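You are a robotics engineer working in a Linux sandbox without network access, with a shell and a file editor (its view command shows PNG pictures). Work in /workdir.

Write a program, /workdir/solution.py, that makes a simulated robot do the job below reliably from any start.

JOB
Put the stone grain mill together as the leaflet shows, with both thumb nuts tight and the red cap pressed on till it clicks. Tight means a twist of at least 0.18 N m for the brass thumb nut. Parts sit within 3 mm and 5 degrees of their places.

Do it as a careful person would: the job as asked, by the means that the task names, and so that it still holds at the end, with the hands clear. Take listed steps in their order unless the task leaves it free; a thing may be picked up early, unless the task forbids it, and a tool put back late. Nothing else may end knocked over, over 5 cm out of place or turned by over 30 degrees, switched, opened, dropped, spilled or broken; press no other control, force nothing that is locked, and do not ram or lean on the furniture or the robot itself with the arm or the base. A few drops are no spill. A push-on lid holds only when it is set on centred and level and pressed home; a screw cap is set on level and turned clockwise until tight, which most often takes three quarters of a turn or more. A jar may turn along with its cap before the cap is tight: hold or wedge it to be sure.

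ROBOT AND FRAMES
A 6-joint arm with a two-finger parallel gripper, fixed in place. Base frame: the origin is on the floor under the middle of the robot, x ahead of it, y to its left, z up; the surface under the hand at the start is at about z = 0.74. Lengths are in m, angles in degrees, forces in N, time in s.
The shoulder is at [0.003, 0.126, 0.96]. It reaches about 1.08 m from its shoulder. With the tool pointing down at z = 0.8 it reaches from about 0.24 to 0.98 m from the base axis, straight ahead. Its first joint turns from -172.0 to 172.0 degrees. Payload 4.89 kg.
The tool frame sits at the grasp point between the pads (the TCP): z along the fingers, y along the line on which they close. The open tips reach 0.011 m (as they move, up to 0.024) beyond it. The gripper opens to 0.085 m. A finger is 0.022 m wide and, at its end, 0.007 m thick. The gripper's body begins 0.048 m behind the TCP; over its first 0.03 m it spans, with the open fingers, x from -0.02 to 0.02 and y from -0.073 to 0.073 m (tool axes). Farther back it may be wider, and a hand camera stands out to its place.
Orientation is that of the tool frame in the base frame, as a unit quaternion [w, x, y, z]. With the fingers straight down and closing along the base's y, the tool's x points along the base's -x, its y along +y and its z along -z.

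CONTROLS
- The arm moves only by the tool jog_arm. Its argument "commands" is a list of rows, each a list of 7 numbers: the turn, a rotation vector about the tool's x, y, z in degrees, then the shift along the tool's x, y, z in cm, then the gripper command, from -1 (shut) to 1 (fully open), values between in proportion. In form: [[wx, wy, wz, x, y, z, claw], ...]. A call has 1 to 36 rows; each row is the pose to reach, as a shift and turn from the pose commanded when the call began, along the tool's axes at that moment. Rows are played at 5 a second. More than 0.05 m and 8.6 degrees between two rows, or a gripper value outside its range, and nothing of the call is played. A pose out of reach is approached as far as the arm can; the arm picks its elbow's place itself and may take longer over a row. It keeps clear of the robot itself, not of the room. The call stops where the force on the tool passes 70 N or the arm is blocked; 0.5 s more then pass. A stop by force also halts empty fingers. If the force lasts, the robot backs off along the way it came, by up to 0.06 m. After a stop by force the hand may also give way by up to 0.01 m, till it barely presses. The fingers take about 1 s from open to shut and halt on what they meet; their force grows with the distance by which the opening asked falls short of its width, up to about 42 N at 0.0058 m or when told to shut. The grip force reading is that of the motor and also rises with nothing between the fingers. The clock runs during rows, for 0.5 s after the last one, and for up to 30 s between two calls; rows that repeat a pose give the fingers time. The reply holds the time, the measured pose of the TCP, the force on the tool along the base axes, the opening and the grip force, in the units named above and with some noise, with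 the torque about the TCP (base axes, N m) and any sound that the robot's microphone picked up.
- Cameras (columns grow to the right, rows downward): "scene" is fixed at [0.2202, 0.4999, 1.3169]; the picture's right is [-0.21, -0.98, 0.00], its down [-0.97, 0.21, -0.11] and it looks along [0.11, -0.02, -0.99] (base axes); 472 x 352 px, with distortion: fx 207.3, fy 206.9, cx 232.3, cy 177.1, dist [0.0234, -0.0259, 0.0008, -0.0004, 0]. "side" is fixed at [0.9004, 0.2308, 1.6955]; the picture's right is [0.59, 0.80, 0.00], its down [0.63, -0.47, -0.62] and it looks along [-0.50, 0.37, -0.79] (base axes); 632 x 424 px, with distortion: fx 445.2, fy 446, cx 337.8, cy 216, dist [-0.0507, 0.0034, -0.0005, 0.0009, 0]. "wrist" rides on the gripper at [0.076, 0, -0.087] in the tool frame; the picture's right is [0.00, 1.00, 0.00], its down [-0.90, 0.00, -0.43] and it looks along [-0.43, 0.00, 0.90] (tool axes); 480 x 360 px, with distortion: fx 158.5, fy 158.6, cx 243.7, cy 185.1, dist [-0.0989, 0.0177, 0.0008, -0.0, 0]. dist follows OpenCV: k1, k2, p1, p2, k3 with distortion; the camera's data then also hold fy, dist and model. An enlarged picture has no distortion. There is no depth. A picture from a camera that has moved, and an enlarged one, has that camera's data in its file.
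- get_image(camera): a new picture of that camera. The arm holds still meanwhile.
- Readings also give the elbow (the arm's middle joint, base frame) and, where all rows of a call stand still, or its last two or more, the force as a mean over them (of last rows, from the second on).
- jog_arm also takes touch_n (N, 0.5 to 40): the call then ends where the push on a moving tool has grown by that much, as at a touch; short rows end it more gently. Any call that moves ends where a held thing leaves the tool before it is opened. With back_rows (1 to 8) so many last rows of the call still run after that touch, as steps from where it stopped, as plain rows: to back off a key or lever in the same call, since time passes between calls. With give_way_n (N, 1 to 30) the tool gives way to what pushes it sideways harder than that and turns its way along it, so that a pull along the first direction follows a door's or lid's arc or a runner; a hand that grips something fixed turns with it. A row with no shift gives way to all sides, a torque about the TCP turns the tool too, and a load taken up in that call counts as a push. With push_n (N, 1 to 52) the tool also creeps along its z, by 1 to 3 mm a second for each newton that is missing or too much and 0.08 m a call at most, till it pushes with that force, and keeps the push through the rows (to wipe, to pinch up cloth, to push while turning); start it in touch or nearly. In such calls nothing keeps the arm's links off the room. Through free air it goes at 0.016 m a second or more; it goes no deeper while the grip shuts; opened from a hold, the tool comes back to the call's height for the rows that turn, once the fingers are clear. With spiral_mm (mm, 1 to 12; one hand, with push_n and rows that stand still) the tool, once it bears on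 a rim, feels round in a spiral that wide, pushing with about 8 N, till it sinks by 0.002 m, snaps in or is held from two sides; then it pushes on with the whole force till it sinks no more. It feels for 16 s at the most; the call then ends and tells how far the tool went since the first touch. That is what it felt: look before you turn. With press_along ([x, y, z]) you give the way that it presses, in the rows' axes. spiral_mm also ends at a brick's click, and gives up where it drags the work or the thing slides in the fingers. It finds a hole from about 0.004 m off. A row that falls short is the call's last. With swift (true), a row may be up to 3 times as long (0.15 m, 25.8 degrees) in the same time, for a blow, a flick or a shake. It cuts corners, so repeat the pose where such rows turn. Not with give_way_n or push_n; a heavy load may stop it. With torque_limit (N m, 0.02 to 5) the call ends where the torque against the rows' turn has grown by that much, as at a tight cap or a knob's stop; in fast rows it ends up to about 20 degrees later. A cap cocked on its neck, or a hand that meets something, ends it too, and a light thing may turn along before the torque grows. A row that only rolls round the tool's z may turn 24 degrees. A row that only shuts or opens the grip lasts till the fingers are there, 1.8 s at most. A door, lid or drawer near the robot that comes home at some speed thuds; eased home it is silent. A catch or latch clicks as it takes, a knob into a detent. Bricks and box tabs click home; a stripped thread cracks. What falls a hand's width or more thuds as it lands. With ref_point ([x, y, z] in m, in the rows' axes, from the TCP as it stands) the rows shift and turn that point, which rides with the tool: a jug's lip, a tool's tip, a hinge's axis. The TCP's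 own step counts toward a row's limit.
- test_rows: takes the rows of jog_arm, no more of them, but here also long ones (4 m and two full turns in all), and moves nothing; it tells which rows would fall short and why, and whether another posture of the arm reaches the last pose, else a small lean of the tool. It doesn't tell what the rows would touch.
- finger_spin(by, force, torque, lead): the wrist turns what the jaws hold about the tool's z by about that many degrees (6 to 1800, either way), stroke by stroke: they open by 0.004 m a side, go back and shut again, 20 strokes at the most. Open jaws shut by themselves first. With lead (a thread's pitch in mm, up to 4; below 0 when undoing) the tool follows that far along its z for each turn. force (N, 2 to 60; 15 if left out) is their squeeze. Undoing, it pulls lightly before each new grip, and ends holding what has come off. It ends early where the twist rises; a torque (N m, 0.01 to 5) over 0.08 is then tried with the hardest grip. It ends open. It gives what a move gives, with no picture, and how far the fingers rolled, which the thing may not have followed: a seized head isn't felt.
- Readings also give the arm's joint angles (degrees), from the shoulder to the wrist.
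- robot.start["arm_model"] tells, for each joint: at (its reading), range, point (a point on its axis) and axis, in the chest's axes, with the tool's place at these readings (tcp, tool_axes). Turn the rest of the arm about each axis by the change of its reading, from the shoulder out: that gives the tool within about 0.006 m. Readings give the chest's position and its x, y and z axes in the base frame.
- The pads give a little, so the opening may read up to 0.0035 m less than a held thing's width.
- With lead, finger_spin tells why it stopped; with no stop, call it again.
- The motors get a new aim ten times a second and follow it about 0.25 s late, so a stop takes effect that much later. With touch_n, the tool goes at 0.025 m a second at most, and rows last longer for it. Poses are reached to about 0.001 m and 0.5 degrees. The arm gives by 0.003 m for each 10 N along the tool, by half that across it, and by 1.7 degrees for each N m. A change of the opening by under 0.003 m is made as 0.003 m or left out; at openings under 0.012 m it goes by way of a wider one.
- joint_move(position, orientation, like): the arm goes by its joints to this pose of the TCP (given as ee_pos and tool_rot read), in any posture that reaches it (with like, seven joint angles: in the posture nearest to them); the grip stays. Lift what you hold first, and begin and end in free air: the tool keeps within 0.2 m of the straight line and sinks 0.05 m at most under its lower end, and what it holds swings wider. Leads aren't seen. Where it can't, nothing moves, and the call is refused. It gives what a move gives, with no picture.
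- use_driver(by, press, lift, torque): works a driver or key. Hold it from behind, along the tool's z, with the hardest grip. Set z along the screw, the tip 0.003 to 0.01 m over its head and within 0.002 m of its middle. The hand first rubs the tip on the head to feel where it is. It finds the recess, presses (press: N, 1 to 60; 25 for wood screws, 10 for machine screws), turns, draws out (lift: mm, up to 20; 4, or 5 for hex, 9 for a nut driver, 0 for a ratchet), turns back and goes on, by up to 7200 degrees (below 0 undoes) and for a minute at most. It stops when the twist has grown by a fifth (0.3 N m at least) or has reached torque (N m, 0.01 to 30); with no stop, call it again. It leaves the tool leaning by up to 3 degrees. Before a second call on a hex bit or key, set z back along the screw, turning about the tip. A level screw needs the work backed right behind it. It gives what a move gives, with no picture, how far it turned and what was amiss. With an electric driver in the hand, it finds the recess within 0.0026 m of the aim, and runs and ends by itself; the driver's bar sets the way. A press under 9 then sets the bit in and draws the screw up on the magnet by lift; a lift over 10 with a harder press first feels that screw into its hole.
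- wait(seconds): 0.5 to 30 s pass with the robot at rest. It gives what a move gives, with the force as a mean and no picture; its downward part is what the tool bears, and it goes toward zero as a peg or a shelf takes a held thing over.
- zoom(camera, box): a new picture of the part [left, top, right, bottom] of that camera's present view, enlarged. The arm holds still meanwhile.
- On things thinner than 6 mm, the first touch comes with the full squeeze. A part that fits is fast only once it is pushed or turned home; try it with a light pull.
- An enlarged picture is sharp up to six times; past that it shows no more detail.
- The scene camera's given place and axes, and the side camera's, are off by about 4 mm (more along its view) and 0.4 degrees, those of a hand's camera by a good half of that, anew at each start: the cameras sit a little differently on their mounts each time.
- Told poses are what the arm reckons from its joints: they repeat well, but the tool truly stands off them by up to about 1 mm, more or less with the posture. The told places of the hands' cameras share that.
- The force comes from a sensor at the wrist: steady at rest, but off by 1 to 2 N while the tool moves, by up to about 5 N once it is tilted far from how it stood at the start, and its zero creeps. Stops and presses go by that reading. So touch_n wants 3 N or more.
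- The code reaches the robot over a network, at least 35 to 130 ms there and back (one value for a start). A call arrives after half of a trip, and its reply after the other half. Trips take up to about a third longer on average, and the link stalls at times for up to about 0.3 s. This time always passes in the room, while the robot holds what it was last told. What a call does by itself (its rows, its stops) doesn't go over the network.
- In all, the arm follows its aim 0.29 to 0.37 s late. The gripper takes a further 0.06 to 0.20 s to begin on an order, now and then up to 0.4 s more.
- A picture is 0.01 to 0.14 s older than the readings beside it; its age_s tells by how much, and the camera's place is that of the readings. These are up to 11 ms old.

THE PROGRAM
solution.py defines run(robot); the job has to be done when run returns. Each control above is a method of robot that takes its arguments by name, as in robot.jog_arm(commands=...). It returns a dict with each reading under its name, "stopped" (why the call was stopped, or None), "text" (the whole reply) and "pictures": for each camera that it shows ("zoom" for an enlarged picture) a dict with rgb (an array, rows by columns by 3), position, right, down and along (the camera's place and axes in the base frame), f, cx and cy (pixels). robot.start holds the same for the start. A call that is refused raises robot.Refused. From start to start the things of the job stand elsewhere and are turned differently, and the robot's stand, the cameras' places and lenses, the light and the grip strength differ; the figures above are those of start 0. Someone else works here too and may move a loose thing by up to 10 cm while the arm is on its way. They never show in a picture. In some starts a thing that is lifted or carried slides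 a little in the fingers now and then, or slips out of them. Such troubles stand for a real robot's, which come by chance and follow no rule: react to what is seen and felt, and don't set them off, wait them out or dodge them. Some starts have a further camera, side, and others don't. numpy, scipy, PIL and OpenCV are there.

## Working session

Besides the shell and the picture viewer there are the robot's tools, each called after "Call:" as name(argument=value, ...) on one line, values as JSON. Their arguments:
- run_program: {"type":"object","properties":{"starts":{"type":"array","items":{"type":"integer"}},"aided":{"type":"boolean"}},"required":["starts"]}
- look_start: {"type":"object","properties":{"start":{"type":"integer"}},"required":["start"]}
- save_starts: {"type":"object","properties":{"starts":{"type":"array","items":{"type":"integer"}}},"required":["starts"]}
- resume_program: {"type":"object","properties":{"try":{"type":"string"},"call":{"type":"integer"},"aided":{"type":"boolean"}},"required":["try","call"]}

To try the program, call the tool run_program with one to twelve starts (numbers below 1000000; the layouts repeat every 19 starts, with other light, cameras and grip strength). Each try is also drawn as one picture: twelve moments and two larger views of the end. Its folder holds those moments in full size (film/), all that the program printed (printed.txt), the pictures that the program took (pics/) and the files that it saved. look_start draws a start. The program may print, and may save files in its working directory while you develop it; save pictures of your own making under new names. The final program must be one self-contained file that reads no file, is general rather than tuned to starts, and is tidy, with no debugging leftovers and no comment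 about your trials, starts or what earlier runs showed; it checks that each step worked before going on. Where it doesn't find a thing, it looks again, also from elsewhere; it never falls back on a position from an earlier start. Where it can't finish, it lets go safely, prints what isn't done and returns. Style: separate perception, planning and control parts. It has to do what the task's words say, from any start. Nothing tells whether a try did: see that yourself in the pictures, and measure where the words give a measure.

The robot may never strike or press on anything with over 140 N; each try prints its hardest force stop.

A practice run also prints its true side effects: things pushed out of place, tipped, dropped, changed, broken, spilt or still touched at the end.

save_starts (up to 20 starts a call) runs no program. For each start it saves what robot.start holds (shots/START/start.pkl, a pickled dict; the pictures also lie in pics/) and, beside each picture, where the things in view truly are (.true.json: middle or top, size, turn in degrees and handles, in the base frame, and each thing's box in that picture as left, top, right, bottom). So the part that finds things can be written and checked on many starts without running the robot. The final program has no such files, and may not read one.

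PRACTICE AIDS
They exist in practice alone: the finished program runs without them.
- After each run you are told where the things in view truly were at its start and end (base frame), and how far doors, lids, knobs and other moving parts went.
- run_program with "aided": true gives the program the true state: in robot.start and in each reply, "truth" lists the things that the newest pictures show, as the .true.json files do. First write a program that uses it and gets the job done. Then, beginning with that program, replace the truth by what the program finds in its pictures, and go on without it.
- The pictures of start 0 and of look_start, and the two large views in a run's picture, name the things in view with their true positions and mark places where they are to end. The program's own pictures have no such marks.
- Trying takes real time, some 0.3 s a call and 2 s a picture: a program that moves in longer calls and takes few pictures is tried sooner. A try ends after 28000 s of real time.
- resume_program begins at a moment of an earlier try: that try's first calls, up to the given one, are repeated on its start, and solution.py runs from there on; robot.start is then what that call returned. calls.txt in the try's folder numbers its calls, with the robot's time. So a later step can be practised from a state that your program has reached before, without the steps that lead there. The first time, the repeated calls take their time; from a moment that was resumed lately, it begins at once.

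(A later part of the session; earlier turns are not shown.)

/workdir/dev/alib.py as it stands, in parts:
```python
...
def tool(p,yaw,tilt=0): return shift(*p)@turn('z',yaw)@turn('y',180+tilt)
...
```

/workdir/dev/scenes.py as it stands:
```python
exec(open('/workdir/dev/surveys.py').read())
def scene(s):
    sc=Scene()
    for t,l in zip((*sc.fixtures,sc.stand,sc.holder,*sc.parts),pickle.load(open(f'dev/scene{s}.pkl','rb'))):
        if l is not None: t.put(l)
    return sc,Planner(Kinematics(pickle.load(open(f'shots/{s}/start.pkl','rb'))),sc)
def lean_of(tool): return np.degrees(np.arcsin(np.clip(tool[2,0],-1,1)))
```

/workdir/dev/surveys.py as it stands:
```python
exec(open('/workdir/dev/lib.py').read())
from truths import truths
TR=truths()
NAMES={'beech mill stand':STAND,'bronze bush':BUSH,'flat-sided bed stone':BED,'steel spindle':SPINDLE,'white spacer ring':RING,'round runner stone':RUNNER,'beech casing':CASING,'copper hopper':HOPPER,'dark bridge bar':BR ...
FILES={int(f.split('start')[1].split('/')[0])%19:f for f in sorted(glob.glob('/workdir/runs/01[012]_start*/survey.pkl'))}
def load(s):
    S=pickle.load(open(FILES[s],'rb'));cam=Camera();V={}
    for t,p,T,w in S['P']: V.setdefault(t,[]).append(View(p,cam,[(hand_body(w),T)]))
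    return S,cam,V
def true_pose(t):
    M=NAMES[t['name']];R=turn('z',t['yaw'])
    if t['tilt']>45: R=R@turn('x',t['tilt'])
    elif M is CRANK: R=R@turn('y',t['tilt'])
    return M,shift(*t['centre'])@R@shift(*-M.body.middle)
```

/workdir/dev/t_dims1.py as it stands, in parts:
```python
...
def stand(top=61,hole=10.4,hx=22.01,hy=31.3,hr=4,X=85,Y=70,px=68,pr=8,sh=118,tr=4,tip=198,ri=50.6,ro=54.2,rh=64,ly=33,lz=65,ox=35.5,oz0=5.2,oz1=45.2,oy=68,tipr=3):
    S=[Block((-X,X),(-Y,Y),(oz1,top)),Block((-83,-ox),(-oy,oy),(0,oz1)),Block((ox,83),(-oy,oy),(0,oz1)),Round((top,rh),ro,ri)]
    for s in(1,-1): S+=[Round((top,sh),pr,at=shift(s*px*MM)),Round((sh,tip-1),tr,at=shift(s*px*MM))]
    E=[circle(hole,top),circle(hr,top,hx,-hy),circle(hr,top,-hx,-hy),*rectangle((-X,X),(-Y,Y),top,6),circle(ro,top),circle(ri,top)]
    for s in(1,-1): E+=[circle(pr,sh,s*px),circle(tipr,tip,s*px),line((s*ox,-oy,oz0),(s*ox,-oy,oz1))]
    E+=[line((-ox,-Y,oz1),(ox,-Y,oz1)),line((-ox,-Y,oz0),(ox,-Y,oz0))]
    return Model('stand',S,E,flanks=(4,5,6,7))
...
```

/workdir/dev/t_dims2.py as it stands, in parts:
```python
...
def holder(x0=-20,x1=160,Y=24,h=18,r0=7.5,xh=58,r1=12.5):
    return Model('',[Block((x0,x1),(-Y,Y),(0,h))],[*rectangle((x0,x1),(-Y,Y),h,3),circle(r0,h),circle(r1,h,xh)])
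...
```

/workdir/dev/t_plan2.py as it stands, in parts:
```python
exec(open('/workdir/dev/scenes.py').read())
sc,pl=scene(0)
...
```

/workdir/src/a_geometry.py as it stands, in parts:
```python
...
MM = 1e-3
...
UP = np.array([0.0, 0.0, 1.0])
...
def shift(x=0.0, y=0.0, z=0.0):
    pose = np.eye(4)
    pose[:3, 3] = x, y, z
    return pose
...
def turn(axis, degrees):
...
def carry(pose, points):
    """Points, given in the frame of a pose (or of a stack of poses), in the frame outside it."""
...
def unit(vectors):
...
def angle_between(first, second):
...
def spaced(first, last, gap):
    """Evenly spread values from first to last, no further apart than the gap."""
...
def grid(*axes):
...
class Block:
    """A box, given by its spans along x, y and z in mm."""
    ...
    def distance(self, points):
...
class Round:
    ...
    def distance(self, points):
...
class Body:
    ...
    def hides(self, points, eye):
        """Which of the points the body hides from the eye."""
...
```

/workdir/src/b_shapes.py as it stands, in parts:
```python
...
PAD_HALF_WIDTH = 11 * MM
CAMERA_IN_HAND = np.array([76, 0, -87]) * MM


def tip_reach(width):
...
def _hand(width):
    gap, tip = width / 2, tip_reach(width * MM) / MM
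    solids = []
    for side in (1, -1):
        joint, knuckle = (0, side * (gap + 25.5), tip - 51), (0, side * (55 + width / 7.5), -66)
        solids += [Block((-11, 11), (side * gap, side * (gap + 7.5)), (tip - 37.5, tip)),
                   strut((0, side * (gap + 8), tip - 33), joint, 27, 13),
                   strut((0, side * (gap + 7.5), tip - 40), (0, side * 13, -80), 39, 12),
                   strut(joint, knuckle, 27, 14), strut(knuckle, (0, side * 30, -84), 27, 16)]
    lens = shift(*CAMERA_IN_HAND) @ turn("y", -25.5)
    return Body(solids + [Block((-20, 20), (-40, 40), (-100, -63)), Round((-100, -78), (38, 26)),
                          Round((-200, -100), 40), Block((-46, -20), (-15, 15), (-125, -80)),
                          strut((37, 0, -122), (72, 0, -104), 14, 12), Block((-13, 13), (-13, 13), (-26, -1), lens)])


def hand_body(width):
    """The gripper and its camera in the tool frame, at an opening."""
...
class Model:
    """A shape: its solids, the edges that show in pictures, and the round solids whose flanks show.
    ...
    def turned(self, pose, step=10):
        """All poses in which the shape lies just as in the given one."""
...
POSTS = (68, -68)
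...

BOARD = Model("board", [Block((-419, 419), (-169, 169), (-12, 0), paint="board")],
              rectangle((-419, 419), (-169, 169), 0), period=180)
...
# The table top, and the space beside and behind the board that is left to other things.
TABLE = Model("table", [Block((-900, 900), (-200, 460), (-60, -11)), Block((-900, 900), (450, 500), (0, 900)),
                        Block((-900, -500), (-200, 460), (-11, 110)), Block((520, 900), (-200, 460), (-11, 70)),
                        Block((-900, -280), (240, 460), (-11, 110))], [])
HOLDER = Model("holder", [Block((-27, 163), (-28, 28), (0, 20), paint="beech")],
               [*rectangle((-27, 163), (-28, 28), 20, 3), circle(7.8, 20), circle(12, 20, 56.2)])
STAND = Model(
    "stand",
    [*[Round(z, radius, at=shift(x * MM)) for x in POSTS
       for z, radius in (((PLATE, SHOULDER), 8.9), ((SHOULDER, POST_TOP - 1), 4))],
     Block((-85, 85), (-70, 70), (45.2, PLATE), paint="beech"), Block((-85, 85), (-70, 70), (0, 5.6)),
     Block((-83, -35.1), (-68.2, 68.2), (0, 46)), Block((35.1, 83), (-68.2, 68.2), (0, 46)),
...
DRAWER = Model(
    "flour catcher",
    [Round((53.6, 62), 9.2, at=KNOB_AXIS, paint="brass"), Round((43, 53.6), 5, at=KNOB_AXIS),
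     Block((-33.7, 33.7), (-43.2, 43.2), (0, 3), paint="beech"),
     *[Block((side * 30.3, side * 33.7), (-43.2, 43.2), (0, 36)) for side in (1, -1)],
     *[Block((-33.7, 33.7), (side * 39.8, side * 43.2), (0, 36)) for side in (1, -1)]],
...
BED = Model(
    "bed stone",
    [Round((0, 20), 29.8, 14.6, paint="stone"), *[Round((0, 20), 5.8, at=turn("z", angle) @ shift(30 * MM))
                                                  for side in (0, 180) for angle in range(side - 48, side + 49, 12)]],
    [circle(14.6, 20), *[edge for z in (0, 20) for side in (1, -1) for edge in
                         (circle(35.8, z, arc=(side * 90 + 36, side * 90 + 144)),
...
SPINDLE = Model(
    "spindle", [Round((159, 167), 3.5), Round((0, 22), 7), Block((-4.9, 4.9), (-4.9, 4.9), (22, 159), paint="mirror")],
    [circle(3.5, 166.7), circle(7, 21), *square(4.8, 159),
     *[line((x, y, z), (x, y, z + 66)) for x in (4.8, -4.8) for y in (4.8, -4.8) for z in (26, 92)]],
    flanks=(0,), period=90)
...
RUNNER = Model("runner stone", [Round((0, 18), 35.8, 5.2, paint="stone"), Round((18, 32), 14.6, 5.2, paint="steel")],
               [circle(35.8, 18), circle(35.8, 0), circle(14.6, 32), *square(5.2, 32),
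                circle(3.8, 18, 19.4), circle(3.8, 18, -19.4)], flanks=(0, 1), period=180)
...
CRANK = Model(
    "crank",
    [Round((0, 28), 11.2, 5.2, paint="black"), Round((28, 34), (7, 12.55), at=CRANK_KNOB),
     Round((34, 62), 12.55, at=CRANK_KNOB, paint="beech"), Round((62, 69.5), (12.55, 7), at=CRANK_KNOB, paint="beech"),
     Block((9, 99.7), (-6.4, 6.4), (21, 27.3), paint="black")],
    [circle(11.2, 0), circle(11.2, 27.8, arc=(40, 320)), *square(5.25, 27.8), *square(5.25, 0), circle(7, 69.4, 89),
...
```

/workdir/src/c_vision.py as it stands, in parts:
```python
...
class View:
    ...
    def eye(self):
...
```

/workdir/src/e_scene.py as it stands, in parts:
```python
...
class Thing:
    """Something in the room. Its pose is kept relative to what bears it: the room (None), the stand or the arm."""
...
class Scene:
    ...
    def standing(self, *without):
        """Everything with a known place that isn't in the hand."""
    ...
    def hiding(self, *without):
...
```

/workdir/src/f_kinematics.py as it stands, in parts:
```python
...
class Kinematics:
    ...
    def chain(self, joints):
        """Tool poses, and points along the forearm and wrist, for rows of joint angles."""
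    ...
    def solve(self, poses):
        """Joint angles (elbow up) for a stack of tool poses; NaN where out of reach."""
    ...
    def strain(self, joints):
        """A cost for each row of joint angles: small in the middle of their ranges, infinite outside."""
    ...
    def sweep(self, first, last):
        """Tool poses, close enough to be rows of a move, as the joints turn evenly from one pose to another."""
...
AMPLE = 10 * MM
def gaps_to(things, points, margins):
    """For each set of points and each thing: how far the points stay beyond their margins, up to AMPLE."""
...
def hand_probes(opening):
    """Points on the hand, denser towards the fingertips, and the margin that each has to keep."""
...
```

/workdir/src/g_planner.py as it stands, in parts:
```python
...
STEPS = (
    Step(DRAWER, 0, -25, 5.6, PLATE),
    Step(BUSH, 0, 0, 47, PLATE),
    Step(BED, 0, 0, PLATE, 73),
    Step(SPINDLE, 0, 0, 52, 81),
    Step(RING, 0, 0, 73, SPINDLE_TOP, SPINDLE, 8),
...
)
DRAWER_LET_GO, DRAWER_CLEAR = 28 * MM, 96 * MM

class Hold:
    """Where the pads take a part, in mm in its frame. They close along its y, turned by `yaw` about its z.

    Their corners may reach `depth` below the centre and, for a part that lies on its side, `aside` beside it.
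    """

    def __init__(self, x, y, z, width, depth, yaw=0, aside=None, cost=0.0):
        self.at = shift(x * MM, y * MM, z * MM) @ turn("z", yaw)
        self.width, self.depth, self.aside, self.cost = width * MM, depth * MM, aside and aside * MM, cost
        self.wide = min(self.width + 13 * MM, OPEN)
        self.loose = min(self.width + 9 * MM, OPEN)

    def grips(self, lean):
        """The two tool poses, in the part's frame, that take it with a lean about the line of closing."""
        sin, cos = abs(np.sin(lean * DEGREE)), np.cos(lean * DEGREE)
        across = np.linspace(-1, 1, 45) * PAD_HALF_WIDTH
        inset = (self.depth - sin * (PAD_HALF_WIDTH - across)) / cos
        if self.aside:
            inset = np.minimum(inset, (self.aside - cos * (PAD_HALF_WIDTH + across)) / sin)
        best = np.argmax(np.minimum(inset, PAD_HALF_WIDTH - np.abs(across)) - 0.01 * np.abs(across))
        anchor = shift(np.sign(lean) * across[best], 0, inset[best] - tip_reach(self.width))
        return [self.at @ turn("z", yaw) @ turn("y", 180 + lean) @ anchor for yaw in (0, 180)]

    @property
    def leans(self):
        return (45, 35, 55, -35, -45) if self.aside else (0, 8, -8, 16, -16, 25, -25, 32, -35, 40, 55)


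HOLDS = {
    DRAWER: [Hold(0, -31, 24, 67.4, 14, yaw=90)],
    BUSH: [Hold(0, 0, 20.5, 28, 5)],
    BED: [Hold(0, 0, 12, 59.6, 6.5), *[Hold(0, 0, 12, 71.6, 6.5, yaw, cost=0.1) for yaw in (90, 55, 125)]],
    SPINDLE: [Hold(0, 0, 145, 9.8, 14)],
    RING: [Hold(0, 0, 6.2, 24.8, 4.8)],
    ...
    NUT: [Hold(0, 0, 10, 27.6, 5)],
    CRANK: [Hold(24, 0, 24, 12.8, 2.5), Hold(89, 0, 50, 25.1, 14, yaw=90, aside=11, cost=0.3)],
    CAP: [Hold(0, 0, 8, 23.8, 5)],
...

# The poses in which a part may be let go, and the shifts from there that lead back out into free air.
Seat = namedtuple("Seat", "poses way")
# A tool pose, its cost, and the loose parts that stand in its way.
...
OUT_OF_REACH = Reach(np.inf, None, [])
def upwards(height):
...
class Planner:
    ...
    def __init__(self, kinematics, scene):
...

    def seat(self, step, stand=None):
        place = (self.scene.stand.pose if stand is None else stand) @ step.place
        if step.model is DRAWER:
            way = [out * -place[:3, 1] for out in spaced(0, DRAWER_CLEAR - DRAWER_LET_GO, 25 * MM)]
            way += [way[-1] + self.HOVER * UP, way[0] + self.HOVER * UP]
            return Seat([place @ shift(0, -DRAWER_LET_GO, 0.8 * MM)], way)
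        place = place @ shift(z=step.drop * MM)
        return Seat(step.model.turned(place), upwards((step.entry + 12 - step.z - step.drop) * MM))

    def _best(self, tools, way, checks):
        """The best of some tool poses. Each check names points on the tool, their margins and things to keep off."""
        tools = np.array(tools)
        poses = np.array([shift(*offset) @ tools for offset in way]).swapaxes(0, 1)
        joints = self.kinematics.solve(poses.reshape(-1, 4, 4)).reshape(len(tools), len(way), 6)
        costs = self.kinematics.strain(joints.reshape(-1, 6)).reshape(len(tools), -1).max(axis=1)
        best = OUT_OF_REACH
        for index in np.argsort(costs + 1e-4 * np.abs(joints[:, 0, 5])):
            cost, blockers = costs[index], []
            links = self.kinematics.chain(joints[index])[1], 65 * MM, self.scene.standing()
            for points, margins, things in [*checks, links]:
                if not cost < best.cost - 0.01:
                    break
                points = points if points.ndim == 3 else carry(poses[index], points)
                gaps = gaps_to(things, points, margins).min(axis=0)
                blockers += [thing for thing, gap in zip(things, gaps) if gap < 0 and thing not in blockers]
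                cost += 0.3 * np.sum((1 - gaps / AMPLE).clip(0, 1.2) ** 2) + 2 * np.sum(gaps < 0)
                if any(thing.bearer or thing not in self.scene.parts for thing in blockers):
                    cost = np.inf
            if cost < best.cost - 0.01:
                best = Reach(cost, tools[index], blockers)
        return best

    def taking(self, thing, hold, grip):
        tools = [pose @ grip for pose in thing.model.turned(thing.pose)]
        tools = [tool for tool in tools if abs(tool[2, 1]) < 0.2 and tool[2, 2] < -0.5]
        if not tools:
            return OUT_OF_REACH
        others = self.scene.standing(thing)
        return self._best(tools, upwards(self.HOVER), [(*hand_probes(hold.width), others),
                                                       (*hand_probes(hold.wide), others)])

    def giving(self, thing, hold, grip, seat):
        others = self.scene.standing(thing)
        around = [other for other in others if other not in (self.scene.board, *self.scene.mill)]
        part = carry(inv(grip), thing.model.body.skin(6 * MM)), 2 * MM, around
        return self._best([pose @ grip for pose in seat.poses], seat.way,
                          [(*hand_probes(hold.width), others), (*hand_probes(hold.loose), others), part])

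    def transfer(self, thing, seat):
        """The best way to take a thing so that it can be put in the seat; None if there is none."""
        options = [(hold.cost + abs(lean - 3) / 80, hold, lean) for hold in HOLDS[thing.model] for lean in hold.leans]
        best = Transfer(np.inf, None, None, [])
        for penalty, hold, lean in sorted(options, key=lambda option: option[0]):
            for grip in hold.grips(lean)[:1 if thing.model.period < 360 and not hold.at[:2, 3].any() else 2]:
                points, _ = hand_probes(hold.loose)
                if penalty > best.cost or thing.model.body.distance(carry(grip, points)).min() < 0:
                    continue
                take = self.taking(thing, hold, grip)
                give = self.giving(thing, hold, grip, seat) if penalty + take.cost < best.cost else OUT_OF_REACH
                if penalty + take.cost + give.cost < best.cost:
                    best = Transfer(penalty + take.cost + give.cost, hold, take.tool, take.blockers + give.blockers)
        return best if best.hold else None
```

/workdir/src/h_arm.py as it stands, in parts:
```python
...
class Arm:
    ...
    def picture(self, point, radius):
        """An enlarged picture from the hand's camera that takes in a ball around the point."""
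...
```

```bash
cd /workdir && python3 - <<'EOF'
p='src/b_shapes.py';s=open(p).read()
s=s.replace('Block((-419, 419), (-169, 169), (-12, 0), paint="board")','Block((-419, 419), (-169, 169), (-12, -2), paint="board")')
s=s.replace('Block((-900, 900), (-200, 460), (-60, -11))','Block((-900, 900), (-200, 460), (-60, -13))')
s=s.replace('''HOLDER = Model(''','''CORRIDOR = Model("way of the flour catcher", [Block((-65, 65), (-200, -70), (0, 100))], [])
HOLDER = Model(''')
open(p,'w').write(s)

p='src/g_planner.py';s=open(p).read()
s=s.replace('DRAWER_LET_GO, DRAWER_CLEAR = 28 * MM, 96 * MM','DRAWER_LET_GO, DRAWER_CLEAR = 37 * MM, 94 * MM')
s=s.replace('(0, 8, -8, 16, -16, 25, -25, 32, -35, 40, 55)','(0, 8, -8, 16, -16, 25, -25, 32, -38, 40, 48)')
s=s.replace('''HOLDS = {
''','''HOLDS = {
    STAND: [Hold(x, 0, 108, 17.8, 12, yaw) for x in POSTS for yaw in (0, 90)],
''')
s=s.replace('''# The poses in which a part may be let go, and the shifts from there that lead back out into free air.
Seat = namedtuple("Seat", "poses way")''','''# The poses in which a part may be let go, the shifts from there that lead back out into free air,
# and the things that the part has to keep off on that way.
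Seat = namedtuple("Seat", "poses way avoid")''')
a=s.index('    def seat(self, step');b=s.index('    def _best(')
s=s[:a]+'''    def seat(self, step):
        place = self.scene.stand.pose @ step.place
        avoid = self.scene.standing(self.scene.board, *self.scene.mill)
        if step.model is DRAWER:
            way = [out * -place[:3, 1] for out in spaced(0, DRAWER_CLEAR - DRAWER_LET_GO, 25 * MM)]
            way += [way[-1] + self.HOVER * UP]
            return Seat([place @ shift(0, -DRAWER_LET_GO, 0.8 * MM)], way, avoid)
        rise = (step.entry + 10 - step.z - step.drop) * MM
        return Seat(step.model.turned(place @ shift(z=step.drop * MM)), upwards(rise), avoid)

'''+s[b:]
s=s.replace('''        around = [other for other in others if other not in (self.scene.board, *self.scene.mill)]
        part = carry(inv(grip), thing.model.body.skin(6 * MM)), 2 * MM, around
''','''        part = carry(inv(grip), thing.model.body.skin(6 * MM)), 2 * MM, [t for t in seat.avoid if t is not thing]
''')
s+='''
    def parkings(self, thing):
        """Free places where a part may wait, the roomiest first."""
        scene, model = self.scene, thing.model
        avoid = scene.standing(scene.board, thing)
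        if scene.parts[0].bearer is not scene.stand and model is not DRAWER:
            avoid.append(Thing(CORRIDOR))
            avoid[-1].put(scene.stand.pose)
        if model in (SPINDLE, CRANK):
            hole = scene.holder.pose @ (shift(z=4 * MM) if model is SPINDLE else shift(56.2 * MM, 0, 1.5 * MM))
            yield Seat([hole @ turn("z", yaw) for yaw in range(0, 360, 15)], upwards(30 * MM),
                       [other for other in avoid if other is not scene.holder])
        if model is SPINDLE:
            return
        rests = model.rests[1:] if model is CRANK else model.rests[:1]
        inside = BOARD.body.high[:2] - 0.6 * model.body.radius - 10 * MM
        spots = carry(scene.board.pose, grid(spaced(-inside[0], inside[0], 0.02), spaced(-inside[1], inside[1], 0.02), [0]))
        room = np.min([body.distance(carry(inv(pose), spots + 10 * MM * UP), 0.2)
                       for body, pose in solids_of(other for other in avoid if other is not scene.table)], axis=0)
        merit = np.minimum(room - model.body.radius, 0.05) - 0.03 * norm(spots - thing.middle, axis=1)
        merit -= 0.15 * np.abs(norm((spots - self.kinematics.root)[:, :2], axis=1) - 0.58)
        for _ in range(8):
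            spot = spots[np.argmax(merit)]
            merit[norm(spots - spot, axis=1) < 0.05] = -np.inf
            yield Seat([shift(*spot) @ turn("z", yaw) @ shift(*-carry(rest, model.body.middle) * [1, 1, 0]) @ rest
                        for rest in rests for yaw in range(0, 360, 15)], upwards(25 * MM), avoid)

    def _probes(self, opening, held):
        points, margins = hand_probes(opening)
        if held:
            skin = carry(held.local, held.model.body.skin(8 * MM))
            points, margins = np.vstack([points, skin]), np.r_[margins, np.full(len(skin), MM)]
        return points, margins

    def _gaps(self, poses, probes):
        things = self.scene.standing()
        links = self.kinematics.chain(self.kinematics.solve(poses))[1]
        return np.minimum(gaps_to(things, carry(poses, probes[0]), probes[1]), gaps_to(things, links, 65 * MM))

    def reachable(self, poses):
        return np.isfinite(self.kinematics.strain(self.kinematics.solve(poses)))

    def raised(self, pose, rise):
        """The pose higher up, and drawn towards the robot as far as the arm's reach asks; None if that's no help."""
        inwards = unit((self.kinematics.root - pose[:3, 3]) * [1, 1, 0])
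        poses = np.array([shift(*rise * UP + pull * inwards) @ pose for pull in spaced(0, 0.3, 0.015)])
        return next(iter(poses[self.reachable(poses)]), None) if rise > 0 else pose

    def route(self, start, goal, opening, held):
        """Rows that lead from one tool pose to another clear of everything; None if no such way is found."""
        probes = self._probes(opening, held)
        ends = np.array([start, goal])
        if np.isnan(self.kinematics.solve(ends)).any():
            return None
        needed = np.minimum(self._gaps(ends, probes).min(axis=0), AMPLE) - 2 * MM
        lowest = carry(ends, probes[0])[..., 2].min(axis=1) - self.scene.ground
        near = norm((start - goal)[:2, 3]) < 0.12 and angle_between(start[:3, 0], goal[:3, 0]) < 30
        for level in [-1, lowest.max()] * bool(near) + list(self.FLIGHT + 0.04 * np.arange(8)):
            vias = [start, self.raised(start, level - lowest[0]), self.raised(goal, level - lowest[1]), goal]
            if any(via is None for via in vias):
                continue
            legs = [self.kinematics.sweep(*pair) for pair in zip(vias, vias[1:]) if pair[0] is not pair[1]]
            if (self._gaps(np.vstack(legs), probes) > needed).all():
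                return [row for leg in legs for row in leg + leg[-1:]]
        return None

    def viewpoint(self, target, height, way, down):
        """A tool pose from whose camera the target lies along about that way, with `down` down in the picture."""
        outwards = unit((target - self.kinematics.root) * [1, 1, 0])
        for pull in (0, 0.15, 0.3, 0.5, 0.75, 1.1):
            z = unit(way + pull * outwards)
            y = unit(np.cross(down, z))
            for roll in (0, 20, -20, 45, -45, 90, -90):
                pose = np.eye(4)
                pose[:3, :3] = np.c_[np.cross(y, z), y, z]
                pose = pose @ turn("z", roll) @ turn("y", 9)
                pose[:3, 3] = target + z * height / z[2] - pose[:3, :3] @ CAMERA_IN_HAND
                if self.reachable([pose])[0]:
                    return pose
        return None

    def outlooks(self, tool, opening, held, thing, focus, radius):
        """Up to two poses near the tool's, turned like it and apart from each other, that show a thing round a focus."""
        offsets = np.array([[reach * np.cos(angle), reach * np.sin(angle), rise] for rise in (0.005, 0.04)
                            for reach, count in ((0, 1), (0.025, 8), (0.055, 8))
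                            for angle in np.linspace(0, 2 * np.pi, count, endpoint=False)])
        poses = np.array([shift(*offset) @ tool for offset in offsets])
        usable = self.reachable(poses)
        usable[usable] = self._gaps(poses[usable], self._probes(opening, held)).min(axis=1, initial=AMPLE) > 3 * MM
        points = carry(thing.pose, np.vstack([edge[0] for edge in thing.model.edges]))
        points = points[norm(points - focus, axis=1) < radius][::2]
        merit = np.full(len(poses), -np.inf)
        for index in np.flatnonzero(usable):
            lens = poses[index] @ LENS
            bodies = [(hand_body(opening), poses[index]), *self.scene.hiding(self.scene.holder)]
            bodies += [(held.model.body, poses[index] @ held.local)] if held else []
            hidden = np.any([body.hides(carry(inv(at), points), carry(inv(at), lens[:3, 3])) for body, at in bodies], axis=0)
            aside = angle_between(focus - lens[:3, 3], lens[:3, 2])
            merit[index] = 1 - hidden.mean() - 1.5 * norm(offsets[index]) - max(aside - 30, 0) / 30
        best = np.argmax(merit)
        sight = unit(focus - carry(poses[best], CAMERA_IN_HAND))
        second = merit + 6 * np.minimum(norm(np.cross(offsets - offsets[best], sight), axis=1), 0.045)
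        return [poses[index] for index in dict.fromkeys((np.argmax(second), best)) if usable[index]]
'''
open(p,'w').write(s)
p='src/b_shapes.py';s=open(p).read()
s=s.replace('''CAMERA_IN_HAND = np.array([76, 0, -87]) * MM
''','''CAMERA_IN_HAND = np.array([76, 0, -87]) * MM
LENS = shift(*CAMERA_IN_HAND) @ turn("y", -25.5)
''').replace('''    lens = shift(*CAMERA_IN_HAND) @ turn("y", -25.5)
''','').replace('(-26, -1), lens)','(-26, -1), LENS)')
open(p,'w').write(s)
EOF
cat > dev/t_plan.py <<'EOF'
exec(open('/workdir/dev/scenes.py').read())
for s in map(int,sys.argv[1:]):
    sc,pl=scene(s);o=[];t0=time.time()
    for st in STEPS:
        t=[t for t in sc.loose if t.model is st.model][0];t1=time.time()
        p=pl.transfer(t,pl.seat(st));n=st.model.name.split()[0 if st.model in (BED,RUNNER) else -1][:4]
        if p is None:
            p=pl.transfer(t,next(pl.parkings(t)));n+=' PARK'
        o.append(n+(' NONE' if p is None else ' %.1f/%.0f'%(p.cost,lean_of(p.tool))+(str([b.model.name.split()[-1] for b in dict.fromkeys(p.blockers)]) if p.blockers else '')))
        t.put(sc.stand.pose@st.place,sc.stand)
    print(s,'%.0fs'%(time.time()-t0),', '.join(o),flush=True)
EOF
export OMP_NUM_THREADS=1 OPENBLAS_NUM_THREADS=1; (timeout 560 python3 dev/t_plan.py 0 1 2 3 4 5 6 7 8 9 > /tmp/a.txt 2>&1 &  timeout 560 python3 dev/t_plan.py 10 11 12 13 14 15 16 17 18 > /tmp/b.txt 2>&1; wait); cat /tmp/a.txt /tmp/b.txt | sed -E 's/[a-z]+ 0\.[0-9]\/-?[0-8],//g'
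```

```text
0 31s catc 2.6/8['sleeve'],    ring 1.3/-38, runn 0.4/32, casi 0.9/40, hopp 0.4/32,  slee 0.6/25,     cap 0.4/0
1 22s     ring 1.4/-38, runn 0.4/32, casi 0.9/40, hopp 0.4/32,       cap 0.5/-0
2 27s     ring 1.4/-38, runn 0.4/32, casi 0.9/40, hopp 0.4/32,      cran 0.7/35, cap 0.5/8
3 23s     ring 1.4/-38, runn 0.5/-38, casi 0.9/40, hopp 0.4/32,       cap 0.4/0
4 21s     ring 1.3/-38, runn 0.4/32, casi 0.9/40, hopp 0.4/32,      cran PARK NONE, cap 0.4/-0
5 24s     ring 1.4/-38, runn 0.4/32, casi 0.9/39, hopp 0.4/32,      cran PARK 1.0/-52, cap 0.4/-0
6 20s catc 5.0/8['casing'],    ring 1.3/-38, runn 0.4/32, casi 0.9/40, hopp 0.4/32,   bar 0.5/-16,    cap 0.4/0
7 23s     ring 1.3/-38, runn 0.4/32, casi 0.9/40, hopp 0.4/32,       cap 0.4/-0
8 25s catc 7.5/8['casing'],    ring 1.3/-38, runn 0.4/32, casi 0.9/40, hopp 0.4/32,      cran PARK NONE, cap 0.4/0
9 21s catc PARK 0.0/0,    ring 1.4/-38, runn 0.4/32, casi 0.9/40, hopp 0.5/40,       cap 0.4/-0
10 15s     ring 1.3/-38, runn 0.4/32, casi 0.9/40, hopp 0.6/40, slee 0.3/16,  bar 0.4/16, nut 0.3/16,  cran 0.4/15, cap 0.4/8
11 21s     ring 1.3/-38, runn 0.4/32, casi 0.9/39, hopp 0.5/40,      cran PARK NONE, cap 0.4/8
12 22s catc 0.4/-16,    ring 1.4/-38, runn 0.5/-38, casi 0.9/40, hopp 0.4/32,      cran PARK 1.0/-52, cap 0.5/0
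13 26s catc 0.4/16,    ring 1.3/-38, runn 0.4/32, casi 0.9/40, hopp 0.4/32,      cran PARK NONE, cap 0.4/-0
14 21s     ring 1.3/-38, runn 0.4/32, casi 0.9/40, hopp 0.4/32,       cap 0.4/0
15 26s catc 2.8/-8['sleeve'],    ring 1.4/-38, runn 0.4/32, casi 0.9/40, hopp 0.4/32,      cran 0.7/35, cap 0.4/0
16 23s     ring 1.3/-38, runn 0.4/32, casi 0.9/40, hopp 0.4/32,       cap 0.4/-0
17 23s catc 5.0/8['sleeve'],    ring 1.4/-38, runn 0.4/32, casi 0.9/40, hopp 0.4/32,       cap 0.5/-8
18 19s     ring 1.4/-38, runn 0.4/32, casi 0.9/40, hopp 0.4/32,     nut 0.4/16, cran PARK NONE, cap 0.4/-0
```

```bash
cd /workdir && python3 - <<'EOF'
p='src/g_planner.py';s=open(p).read()
s=s.replace('''        return (45, 35, 55, -35, -45) if self.aside else (0, 8, -8, 16, -16, 25, -25, 32, -38, 40, 48)''','''        if self.aside:
            return [sign * lean for lean in (35, 45, 55, 70, 88) for sign in (1, -1)]
        return 0, 8, -8, 16, -16, 25, -25, 32, -38, 40, 48''')
s=s.replace('''        options = [(hold.cost + abs(lean - 3) / 80, hold, lean) for hold in HOLDS[thing.model] for lean in hold.leans]''','''        options = [(hold.cost + max(lean / 100, -lean / 50), hold, lean)
                   for hold in HOLDS[thing.model] for lean in hold.leans]''')
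s=s.replace('''            yield Seat([shift(*spot) @ turn("z", yaw) @ shift(*-carry(rest, model.body.middle) * [1, 1, 0]) @ rest
                        for rest in rests for yaw in range(0, 360, 15)], upwards(25 * MM), avoid)''','''            poses = [shift(*spot) @ turn("z", yaw) @ shift(*-carry(rest, model.body.middle) * [1, 1, 0]) @ rest
                     for rest in rests for yaw in range(0, 360, 15)]
            facing = [pose for pose in poses if pose[:3, 2] @ unit(self.kinematics.root - spot) > 0.3]
            yield Seat(facing if model is CRANK else poses, upwards(25 * MM), avoid)''')
open(p,'w').write(s)
EOF
cat > dev/t_plan3.py <<'EOF'
exec(open('/workdir/dev/scenes.py').read())
for s in (4,5,8,11,12,13,18):
    sc,pl=scene(s)
    for st in STEPS[:-2]: [t for t in sc.loose if t.model is st.model][0].put(sc.stand.pose@st.place,sc.stand)
    t=sc.parts[-2];o=[];t0=time.time()
    for hop in range(3):
        p=pl.transfer(t,pl.seat(STEPS[-2]))
        if p: o.append('final %.1f/%.0f %s'%(p.cost,lean_of(p.tool),[b.model.name for b in p.blockers]));break
        for k,seat in enumerate(pl.parkings(t)):
            p=pl.transfer(t,seat)
            if p: break
        if not p: o.append('NONE');break
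        G=[g for g in [inv(t.pose)@p.tool]][0];r=pl.giving(t,p.hold,G,seat);t.put(r.tool@inv(G));o.append('park%d %.1f/%.0f->%.0f'%(k,p.cost,lean_of(p.tool),lean_of(r.tool)))
    print(s,'%.0fs'%(time.time()-t0),o)
EOF
python3 dev/t_plan3.py
```

```text
4 0s ['park0 2.6/-17->70', 'final 0.3/-0 []']
5 0s ['park0 0.9/-52->35', 'final 0.3/0 []']
8 0s ['park0 1.7/-17->70', 'final 0.3/0 []']
11 0s ['park1 2.5/-0->-1', 'final 1.1/-32 []']
12 0s ['park0 1.0/-52->35', 'final 0.3/-0 []']
13 1s ['NONE']
18 0s ['park0 1.9/-17->70', 'final 0.3/0 []']
```

```bash
cd /workdir && python3 - <<'EOF'
p='src/g_planner.py';s=open(p).read()
s=s.replace('''    """Where the pads take a part, in mm in its frame. They close along its y, turned by `yaw` about its z.
''','''    """Where the pads take a part, in mm in its frame: from above and closing along y, but turned by yaw and roll.
''')
s=s.replace('''    def __init__(self, x, y, z, width, depth, yaw=0, aside=None, cost=0.0):
        self.at = shift(x * MM, y * MM, z * MM) @ turn("z", yaw)''','''    def __init__(self, x, y, z, width, depth, yaw=0, roll=0, aside=None, cost=0.0):
        self.at = shift(x * MM, y * MM, z * MM) @ turn("z", yaw) @ turn("x", roll)''')
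s=s.replace('''        if self.aside:
            return [sign * lean for lean in (35, 45, 55, 70, 88) for sign in (1, -1)]
        return 0, 8, -8, 16, -16, 25, -25, 32, -38, 40, 48''','''        return (35, -35, 45, -45, 55, -55) if self.aside else (0, 8, -8, 16, -16, 25, -25, 32, -38, 40, 48)''')
s=s.replace('''aside=11, cost=0.3)],''','''aside=11, cost=0.3),
            *[Hold(x, 0, 24.1, 6.3, 8, roll=roll, cost=x / 500) for x in (55, 35) for roll in (90, -90)]],''')
s=s.replace('''        tools = np.array(tools)
        poses''','''        tools = np.array([tool for tool in tools if abs(tool[2, 1]) < 0.25 and tool[2, 2] < -0.5])
        if not len(tools):
            return OUT_OF_REACH
        poses''')
s=s.replace('''        tools = [pose @ grip for pose in thing.model.turned(thing.pose)]
        tools = [tool for tool in tools if abs(tool[2, 1]) < 0.2 and tool[2, 2] < -0.5]
        if not tools:
            return OUT_OF_REACH
        others = self.scene.standing(thing)
        return self._best(tools, upwards(self.HOVER), [(*hand_probes(hold.width), others),
                                                       (*hand_probes(hold.wide), others)])
''','''        others = self.scene.standing(thing)
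        return self._best([pose @ grip for pose in thing.model.turned(thing.pose)], upwards(self.HOVER),
                          [(*hand_probes(hold.width), others), (*hand_probes(hold.wide), others)])
''')
open(p,'w').write(s)
EOF
python3 dev/t_plan3.py
```

```text
4 2s ['park1 0.5/9->8', 'park1 0.4/-0->-0', 'park1 0.4/-0->-0']
5 1s ['park0 0.9/-52->35', 'final 0.3/0 []']
8 1s ['park1 0.4/1->-0', 'final 1.1/-32 []']
11 2s ['park1 0.3/-1->-0', 'final 1.0/-32 []']
12 1s ['park0 1.0/-52->35', 'final 0.3/-0 []']
13 1s ['park1 0.6/1->8', 'final 1.1/-32 []']
18 2s ['park1 0.4/-0->-0', 'park0 0.8/-52->35', 'final 0.3/-0 []']
```

```bash
cd /workdir && cat > dev/t_plan4.py <<'EOF'
exec(open('/workdir/dev/scenes.py').read())
sc,pl=scene(4)
for st in STEPS[:-2]: [t for t in sc.loose if t.model is st.model][0].put(sc.stand.pose@st.place,sc.stand)
t=sc.parts[-2];P=pl.parkings(t);hs=next(P);seat=next(P);p=pl.transfer(t,seat);G=inv(t.pose)@p.tool;t.put(pl.giving(t,p.hold,G,seat).tool@inv(G))
print(fmt(t.pose),t.pose[:3,2],fmt(sc.holder.pose),fmt(sc.stand.pose))
h=HOLDS[CRANK][1]
for lean in h.leans:
    for g in h.grips(lean):
        T=t.pose@g;oth=sc.standing(t);pts,m=hand_probes(h.wide)
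        print(lean,T[2,:3],pl.kinematics.solve([T])[0],'take',pl.taking(t,h,g).cost,'hold',pl.giving(t,h,g,hs).cost,'final',pl.giving(t,h,g,pl.seat(STEPS[-2])).cost,'self %.1f'%(1e3*CRANK.body.distance(carry(g,pts)).min()),[(o.model.name,round(a*1e3,1)) for o,a in zip(oth,gaps_to(oth,carry(T[None],pts),m)[0].tolist()) if a<.002])
EOF
python3 dev/t_plan4.py
```

```text
[235.59 472.16 763.6 ] yaw 45.00 tilt 87.40 [ 0.71 -0.71  0.05] [143.73 619.67 752.92] yaw -0.16 tilt 0.11 [483.18 403.58 752.5 ] yaw -97.55 tilt 0.11
35 [-0.79  0.   -0.61] [  26.3    35.55  115.    127.95   41.37 -119.01] take inf hold 0.0 final 0.0 self 5.2 [('stand', -12.2), ('flour catcher', -5.1), ('bed stone', 0.8), ('spindle', -10.1), ('runner stone', -13.3), ('casing', -9.2), ('hopper', -7.9), ('bridge bar', -1.4)]
35 [ 0.84 -0.    0.54] [ 24.91  83.3   66.15  -2.13  37.54 -55.69] take inf hold 0.0 final 0.0 self 5.2 [('board', -7.3), ('table', -27.1), ('stand', -6.6), ('flour catcher', -4.9)]
-35 [-0.84  0.    0.54] [ 24.91  83.3   66.15  -2.13  37.54 124.31] take inf hold 0.0 final 0.0 self 5.2 [('board', -8.5), ('table', -27.9), ('stand', -1.2)]
-35 [ 0.79 -0.   -0.61] [ 26.3   35.55 115.   127.95  41.37  60.99] take inf hold 0.0 final 0.20226069218260703 self 5.2 [('stand', -10.2), ('flour catcher', -1.7), ('bed stone', 1.2), ('spindle', -9.1), ('runner stone', -12.4), ('casing', -10.8), ('hopper', -7.5), ('bridge bar', 0.2)]
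45 [-0.67  0.   -0.74] [  29.36   32.72  115.97  134.86   49.51 -110.76] take inf hold 0.0 final 0.09982781138418478 self 5.5 [('stand', -11.5), ('flour catcher', -4.5), ('spindle', -0.4), ('casing', -7.7), ('hopper', -7.1), ('bridge bar', -4.1)]
45 [ 0.74 -0.    0.67] [ 27.63  90.46  58.65 -12.78  45.19 -65.11] take inf hold 0.0 final 0.0 self 5.5 [('board', -8.5), ('table', -27.2), ('stand', -6.5), ('flour catcher', -4.9)]
-45 [-0.74  0.    0.67] [ 27.63  90.46  58.65 -12.78  45.19 114.89] take inf hold 0.0 final 0.0 self 5.5 [('board', -6.6), ('table', -26.2)]
-45 [ 0.67 -0.   -0.74] [ 29.36  32.72 115.97 134.86  49.51  69.24] take inf hold 0.0015357131584132074 final 0.42377096090729127 self 5.5 [('stand', -2.1), ('spindle', -0.1), ('casing', -8.6), ('hopper', -7.1), ('bridge bar', -2.2)]
55 [-0.54  0.   -0.84] [  33.11   30.55  116.08  139.18   58.38 -104.  ] take inf hold 0.0053950412701793335 final 0.45187148457069454 self 5.3 [('stand', -9.5), ('bed stone', 1.7), ('casing', -8.2), ('hopper', -6.3)]
55 [ 0.61 -0.    0.79] [ 31.07  96.7   51.51 -21.3   53.69 -72.62] take inf hold 0.0 final 0.006614307936038498 self 5.3 [('board', -6.3), ('table', -26.9)]
-55 [-0.61  0.    0.79] [ 31.07  96.7   51.51 -21.3   53.69 107.38] take inf hold 0.0031920527004564592 final 0.006614307936038498 self 5.3 [('board', -6.3), ('table', -26.5)]
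-55 [ 0.54 -0.   -0.84] [ 33.11  30.55 116.08 139.18  58.38  76.  ] take inf hold 0.016318856446086206 final 0.9300757480898609 self 5.3 [('hopper', -6.4)]
```

```bash
cd /workdir && python3 - <<'EOF'
p='src/g_planner.py';s=open(p).read()
s=s.replace('''            poses = [shift(*spot) @ turn("z", yaw) @ shift(*-carry(rest, model.body.middle) * [1, 1, 0]) @ rest
                     for rest in rests for yaw in range(0, 360, 15)]
            facing = [pose for pose in poses if pose[:3, 2] @ unit(self.kinematics.root - spot) > 0.3]
            yield Seat(facing if model is CRANK else poses, upwards(25 * MM), avoid)
''','''            yield Seat([shift(*spot) @ turn("z", yaw) @ shift(*-carry(rest, model.body.middle) * [1, 1, 0]) @ rest
                        for rest in rests for yaw in range(0, 360, 15)], upwards(25 * MM), avoid)

    def detour(self, thing, goal=None):
        """A waiting place that a thing can be taken to and, if a goal is given, taken on from; None if there is none."""
        goals = [goal, next(self.parkings(thing))] if thing.model is CRANK else [goal]
        for parking in self.parkings(thing):
            single = [parking._replace(poses=[pose]) for pose in parking.poses]
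            for seat in single if goal and thing.model.period else [parking]:
                there = self.transfer(thing, seat)
                if there and not there.blockers and (not goal or self._leads_on(thing, seat.poses[0], goals)):
                    return seat
        return None

    def _leads_on(self, thing, pose, goals):
        here, thing.local = thing.local, pose
        onward = [self.transfer(thing, goal) for goal in goals]
        thing.local = here
        return any(transfer and transfer.cost < 2 for transfer in onward)
''')
open(p,'w').write(s)
EOF
cat > dev/t_plan3.py <<'EOF'
exec(open('/workdir/dev/scenes.py').read())
for s in (4,5,8,11,12,13,18):
    sc,pl=scene(s)
    for st in STEPS[:-2]: [t for t in sc.loose if t.model is st.model][0].put(sc.stand.pose@st.place,sc.stand)
    t=sc.parts[-2];o=[];t0=time.time()
    for hop in range(3):
        p=pl.transfer(t,pl.seat(STEPS[-2]))
        if p: o.append('final %.1f/%.0f %s'%(p.cost,lean_of(p.tool),[b.model.name for b in p.blockers]));break
        seat=pl.detour(t,pl.seat(STEPS[-2]))
        if not seat: o.append('NONE');break
        p=pl.transfer(t,seat);G=inv(t.pose)@p.tool;r=pl.giving(t,p.hold,G,seat);t.put(r.tool@inv(G));o.append('park %s %.1f/%.0f->%.0f'%(fmt(inv(sc.board.pose)@t.pose),p.cost,lean_of(p.tool),lean_of(r.tool)))
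    print(s,'%.0fs'%(time.time()-t0),o)
EOF
python3 dev/t_plan3.py
```

```text
4 8s ['park [-234.87   14.74   11.1 ] yaw 0.12 tilt 87.40 0.5/9->8', 'final 1.1/-52 []']
5 3s ['park [-281.85  119.85    2.16] yaw 0.01 tilt 0.05 0.9/-52->35', 'final 0.3/0 []']
8 10s ['park [-214.81   -5.01   11.1 ] yaw -0.04 tilt 87.40 0.4/1->-0', 'final 1.2/-32 []']
11 12s ['park [-334.55   -4.98   11.1 ] yaw -0.07 tilt 87.40 0.3/-1->-0', 'final 1.0/-42 []']
12 6s ['park [-281.89  120.17    1.79] yaw 120.10 tilt 0.48 1.0/-42->45', 'final 0.3/-0 []']
13 8s ['park [-254.76   -5.04   11.1 ] yaw 0.00 tilt 87.40 0.6/1->8', 'final 1.5/-32 []']
18 13s ['park [-254.74  -44.77   11.1 ] yaw -0.03 tilt 87.40 0.4/-0->-0', 'park [-281.9   119.89    2.27] yaw 119.88 tilt 0.13 1.0/-42->45', 'final 0.3/0 []']
```

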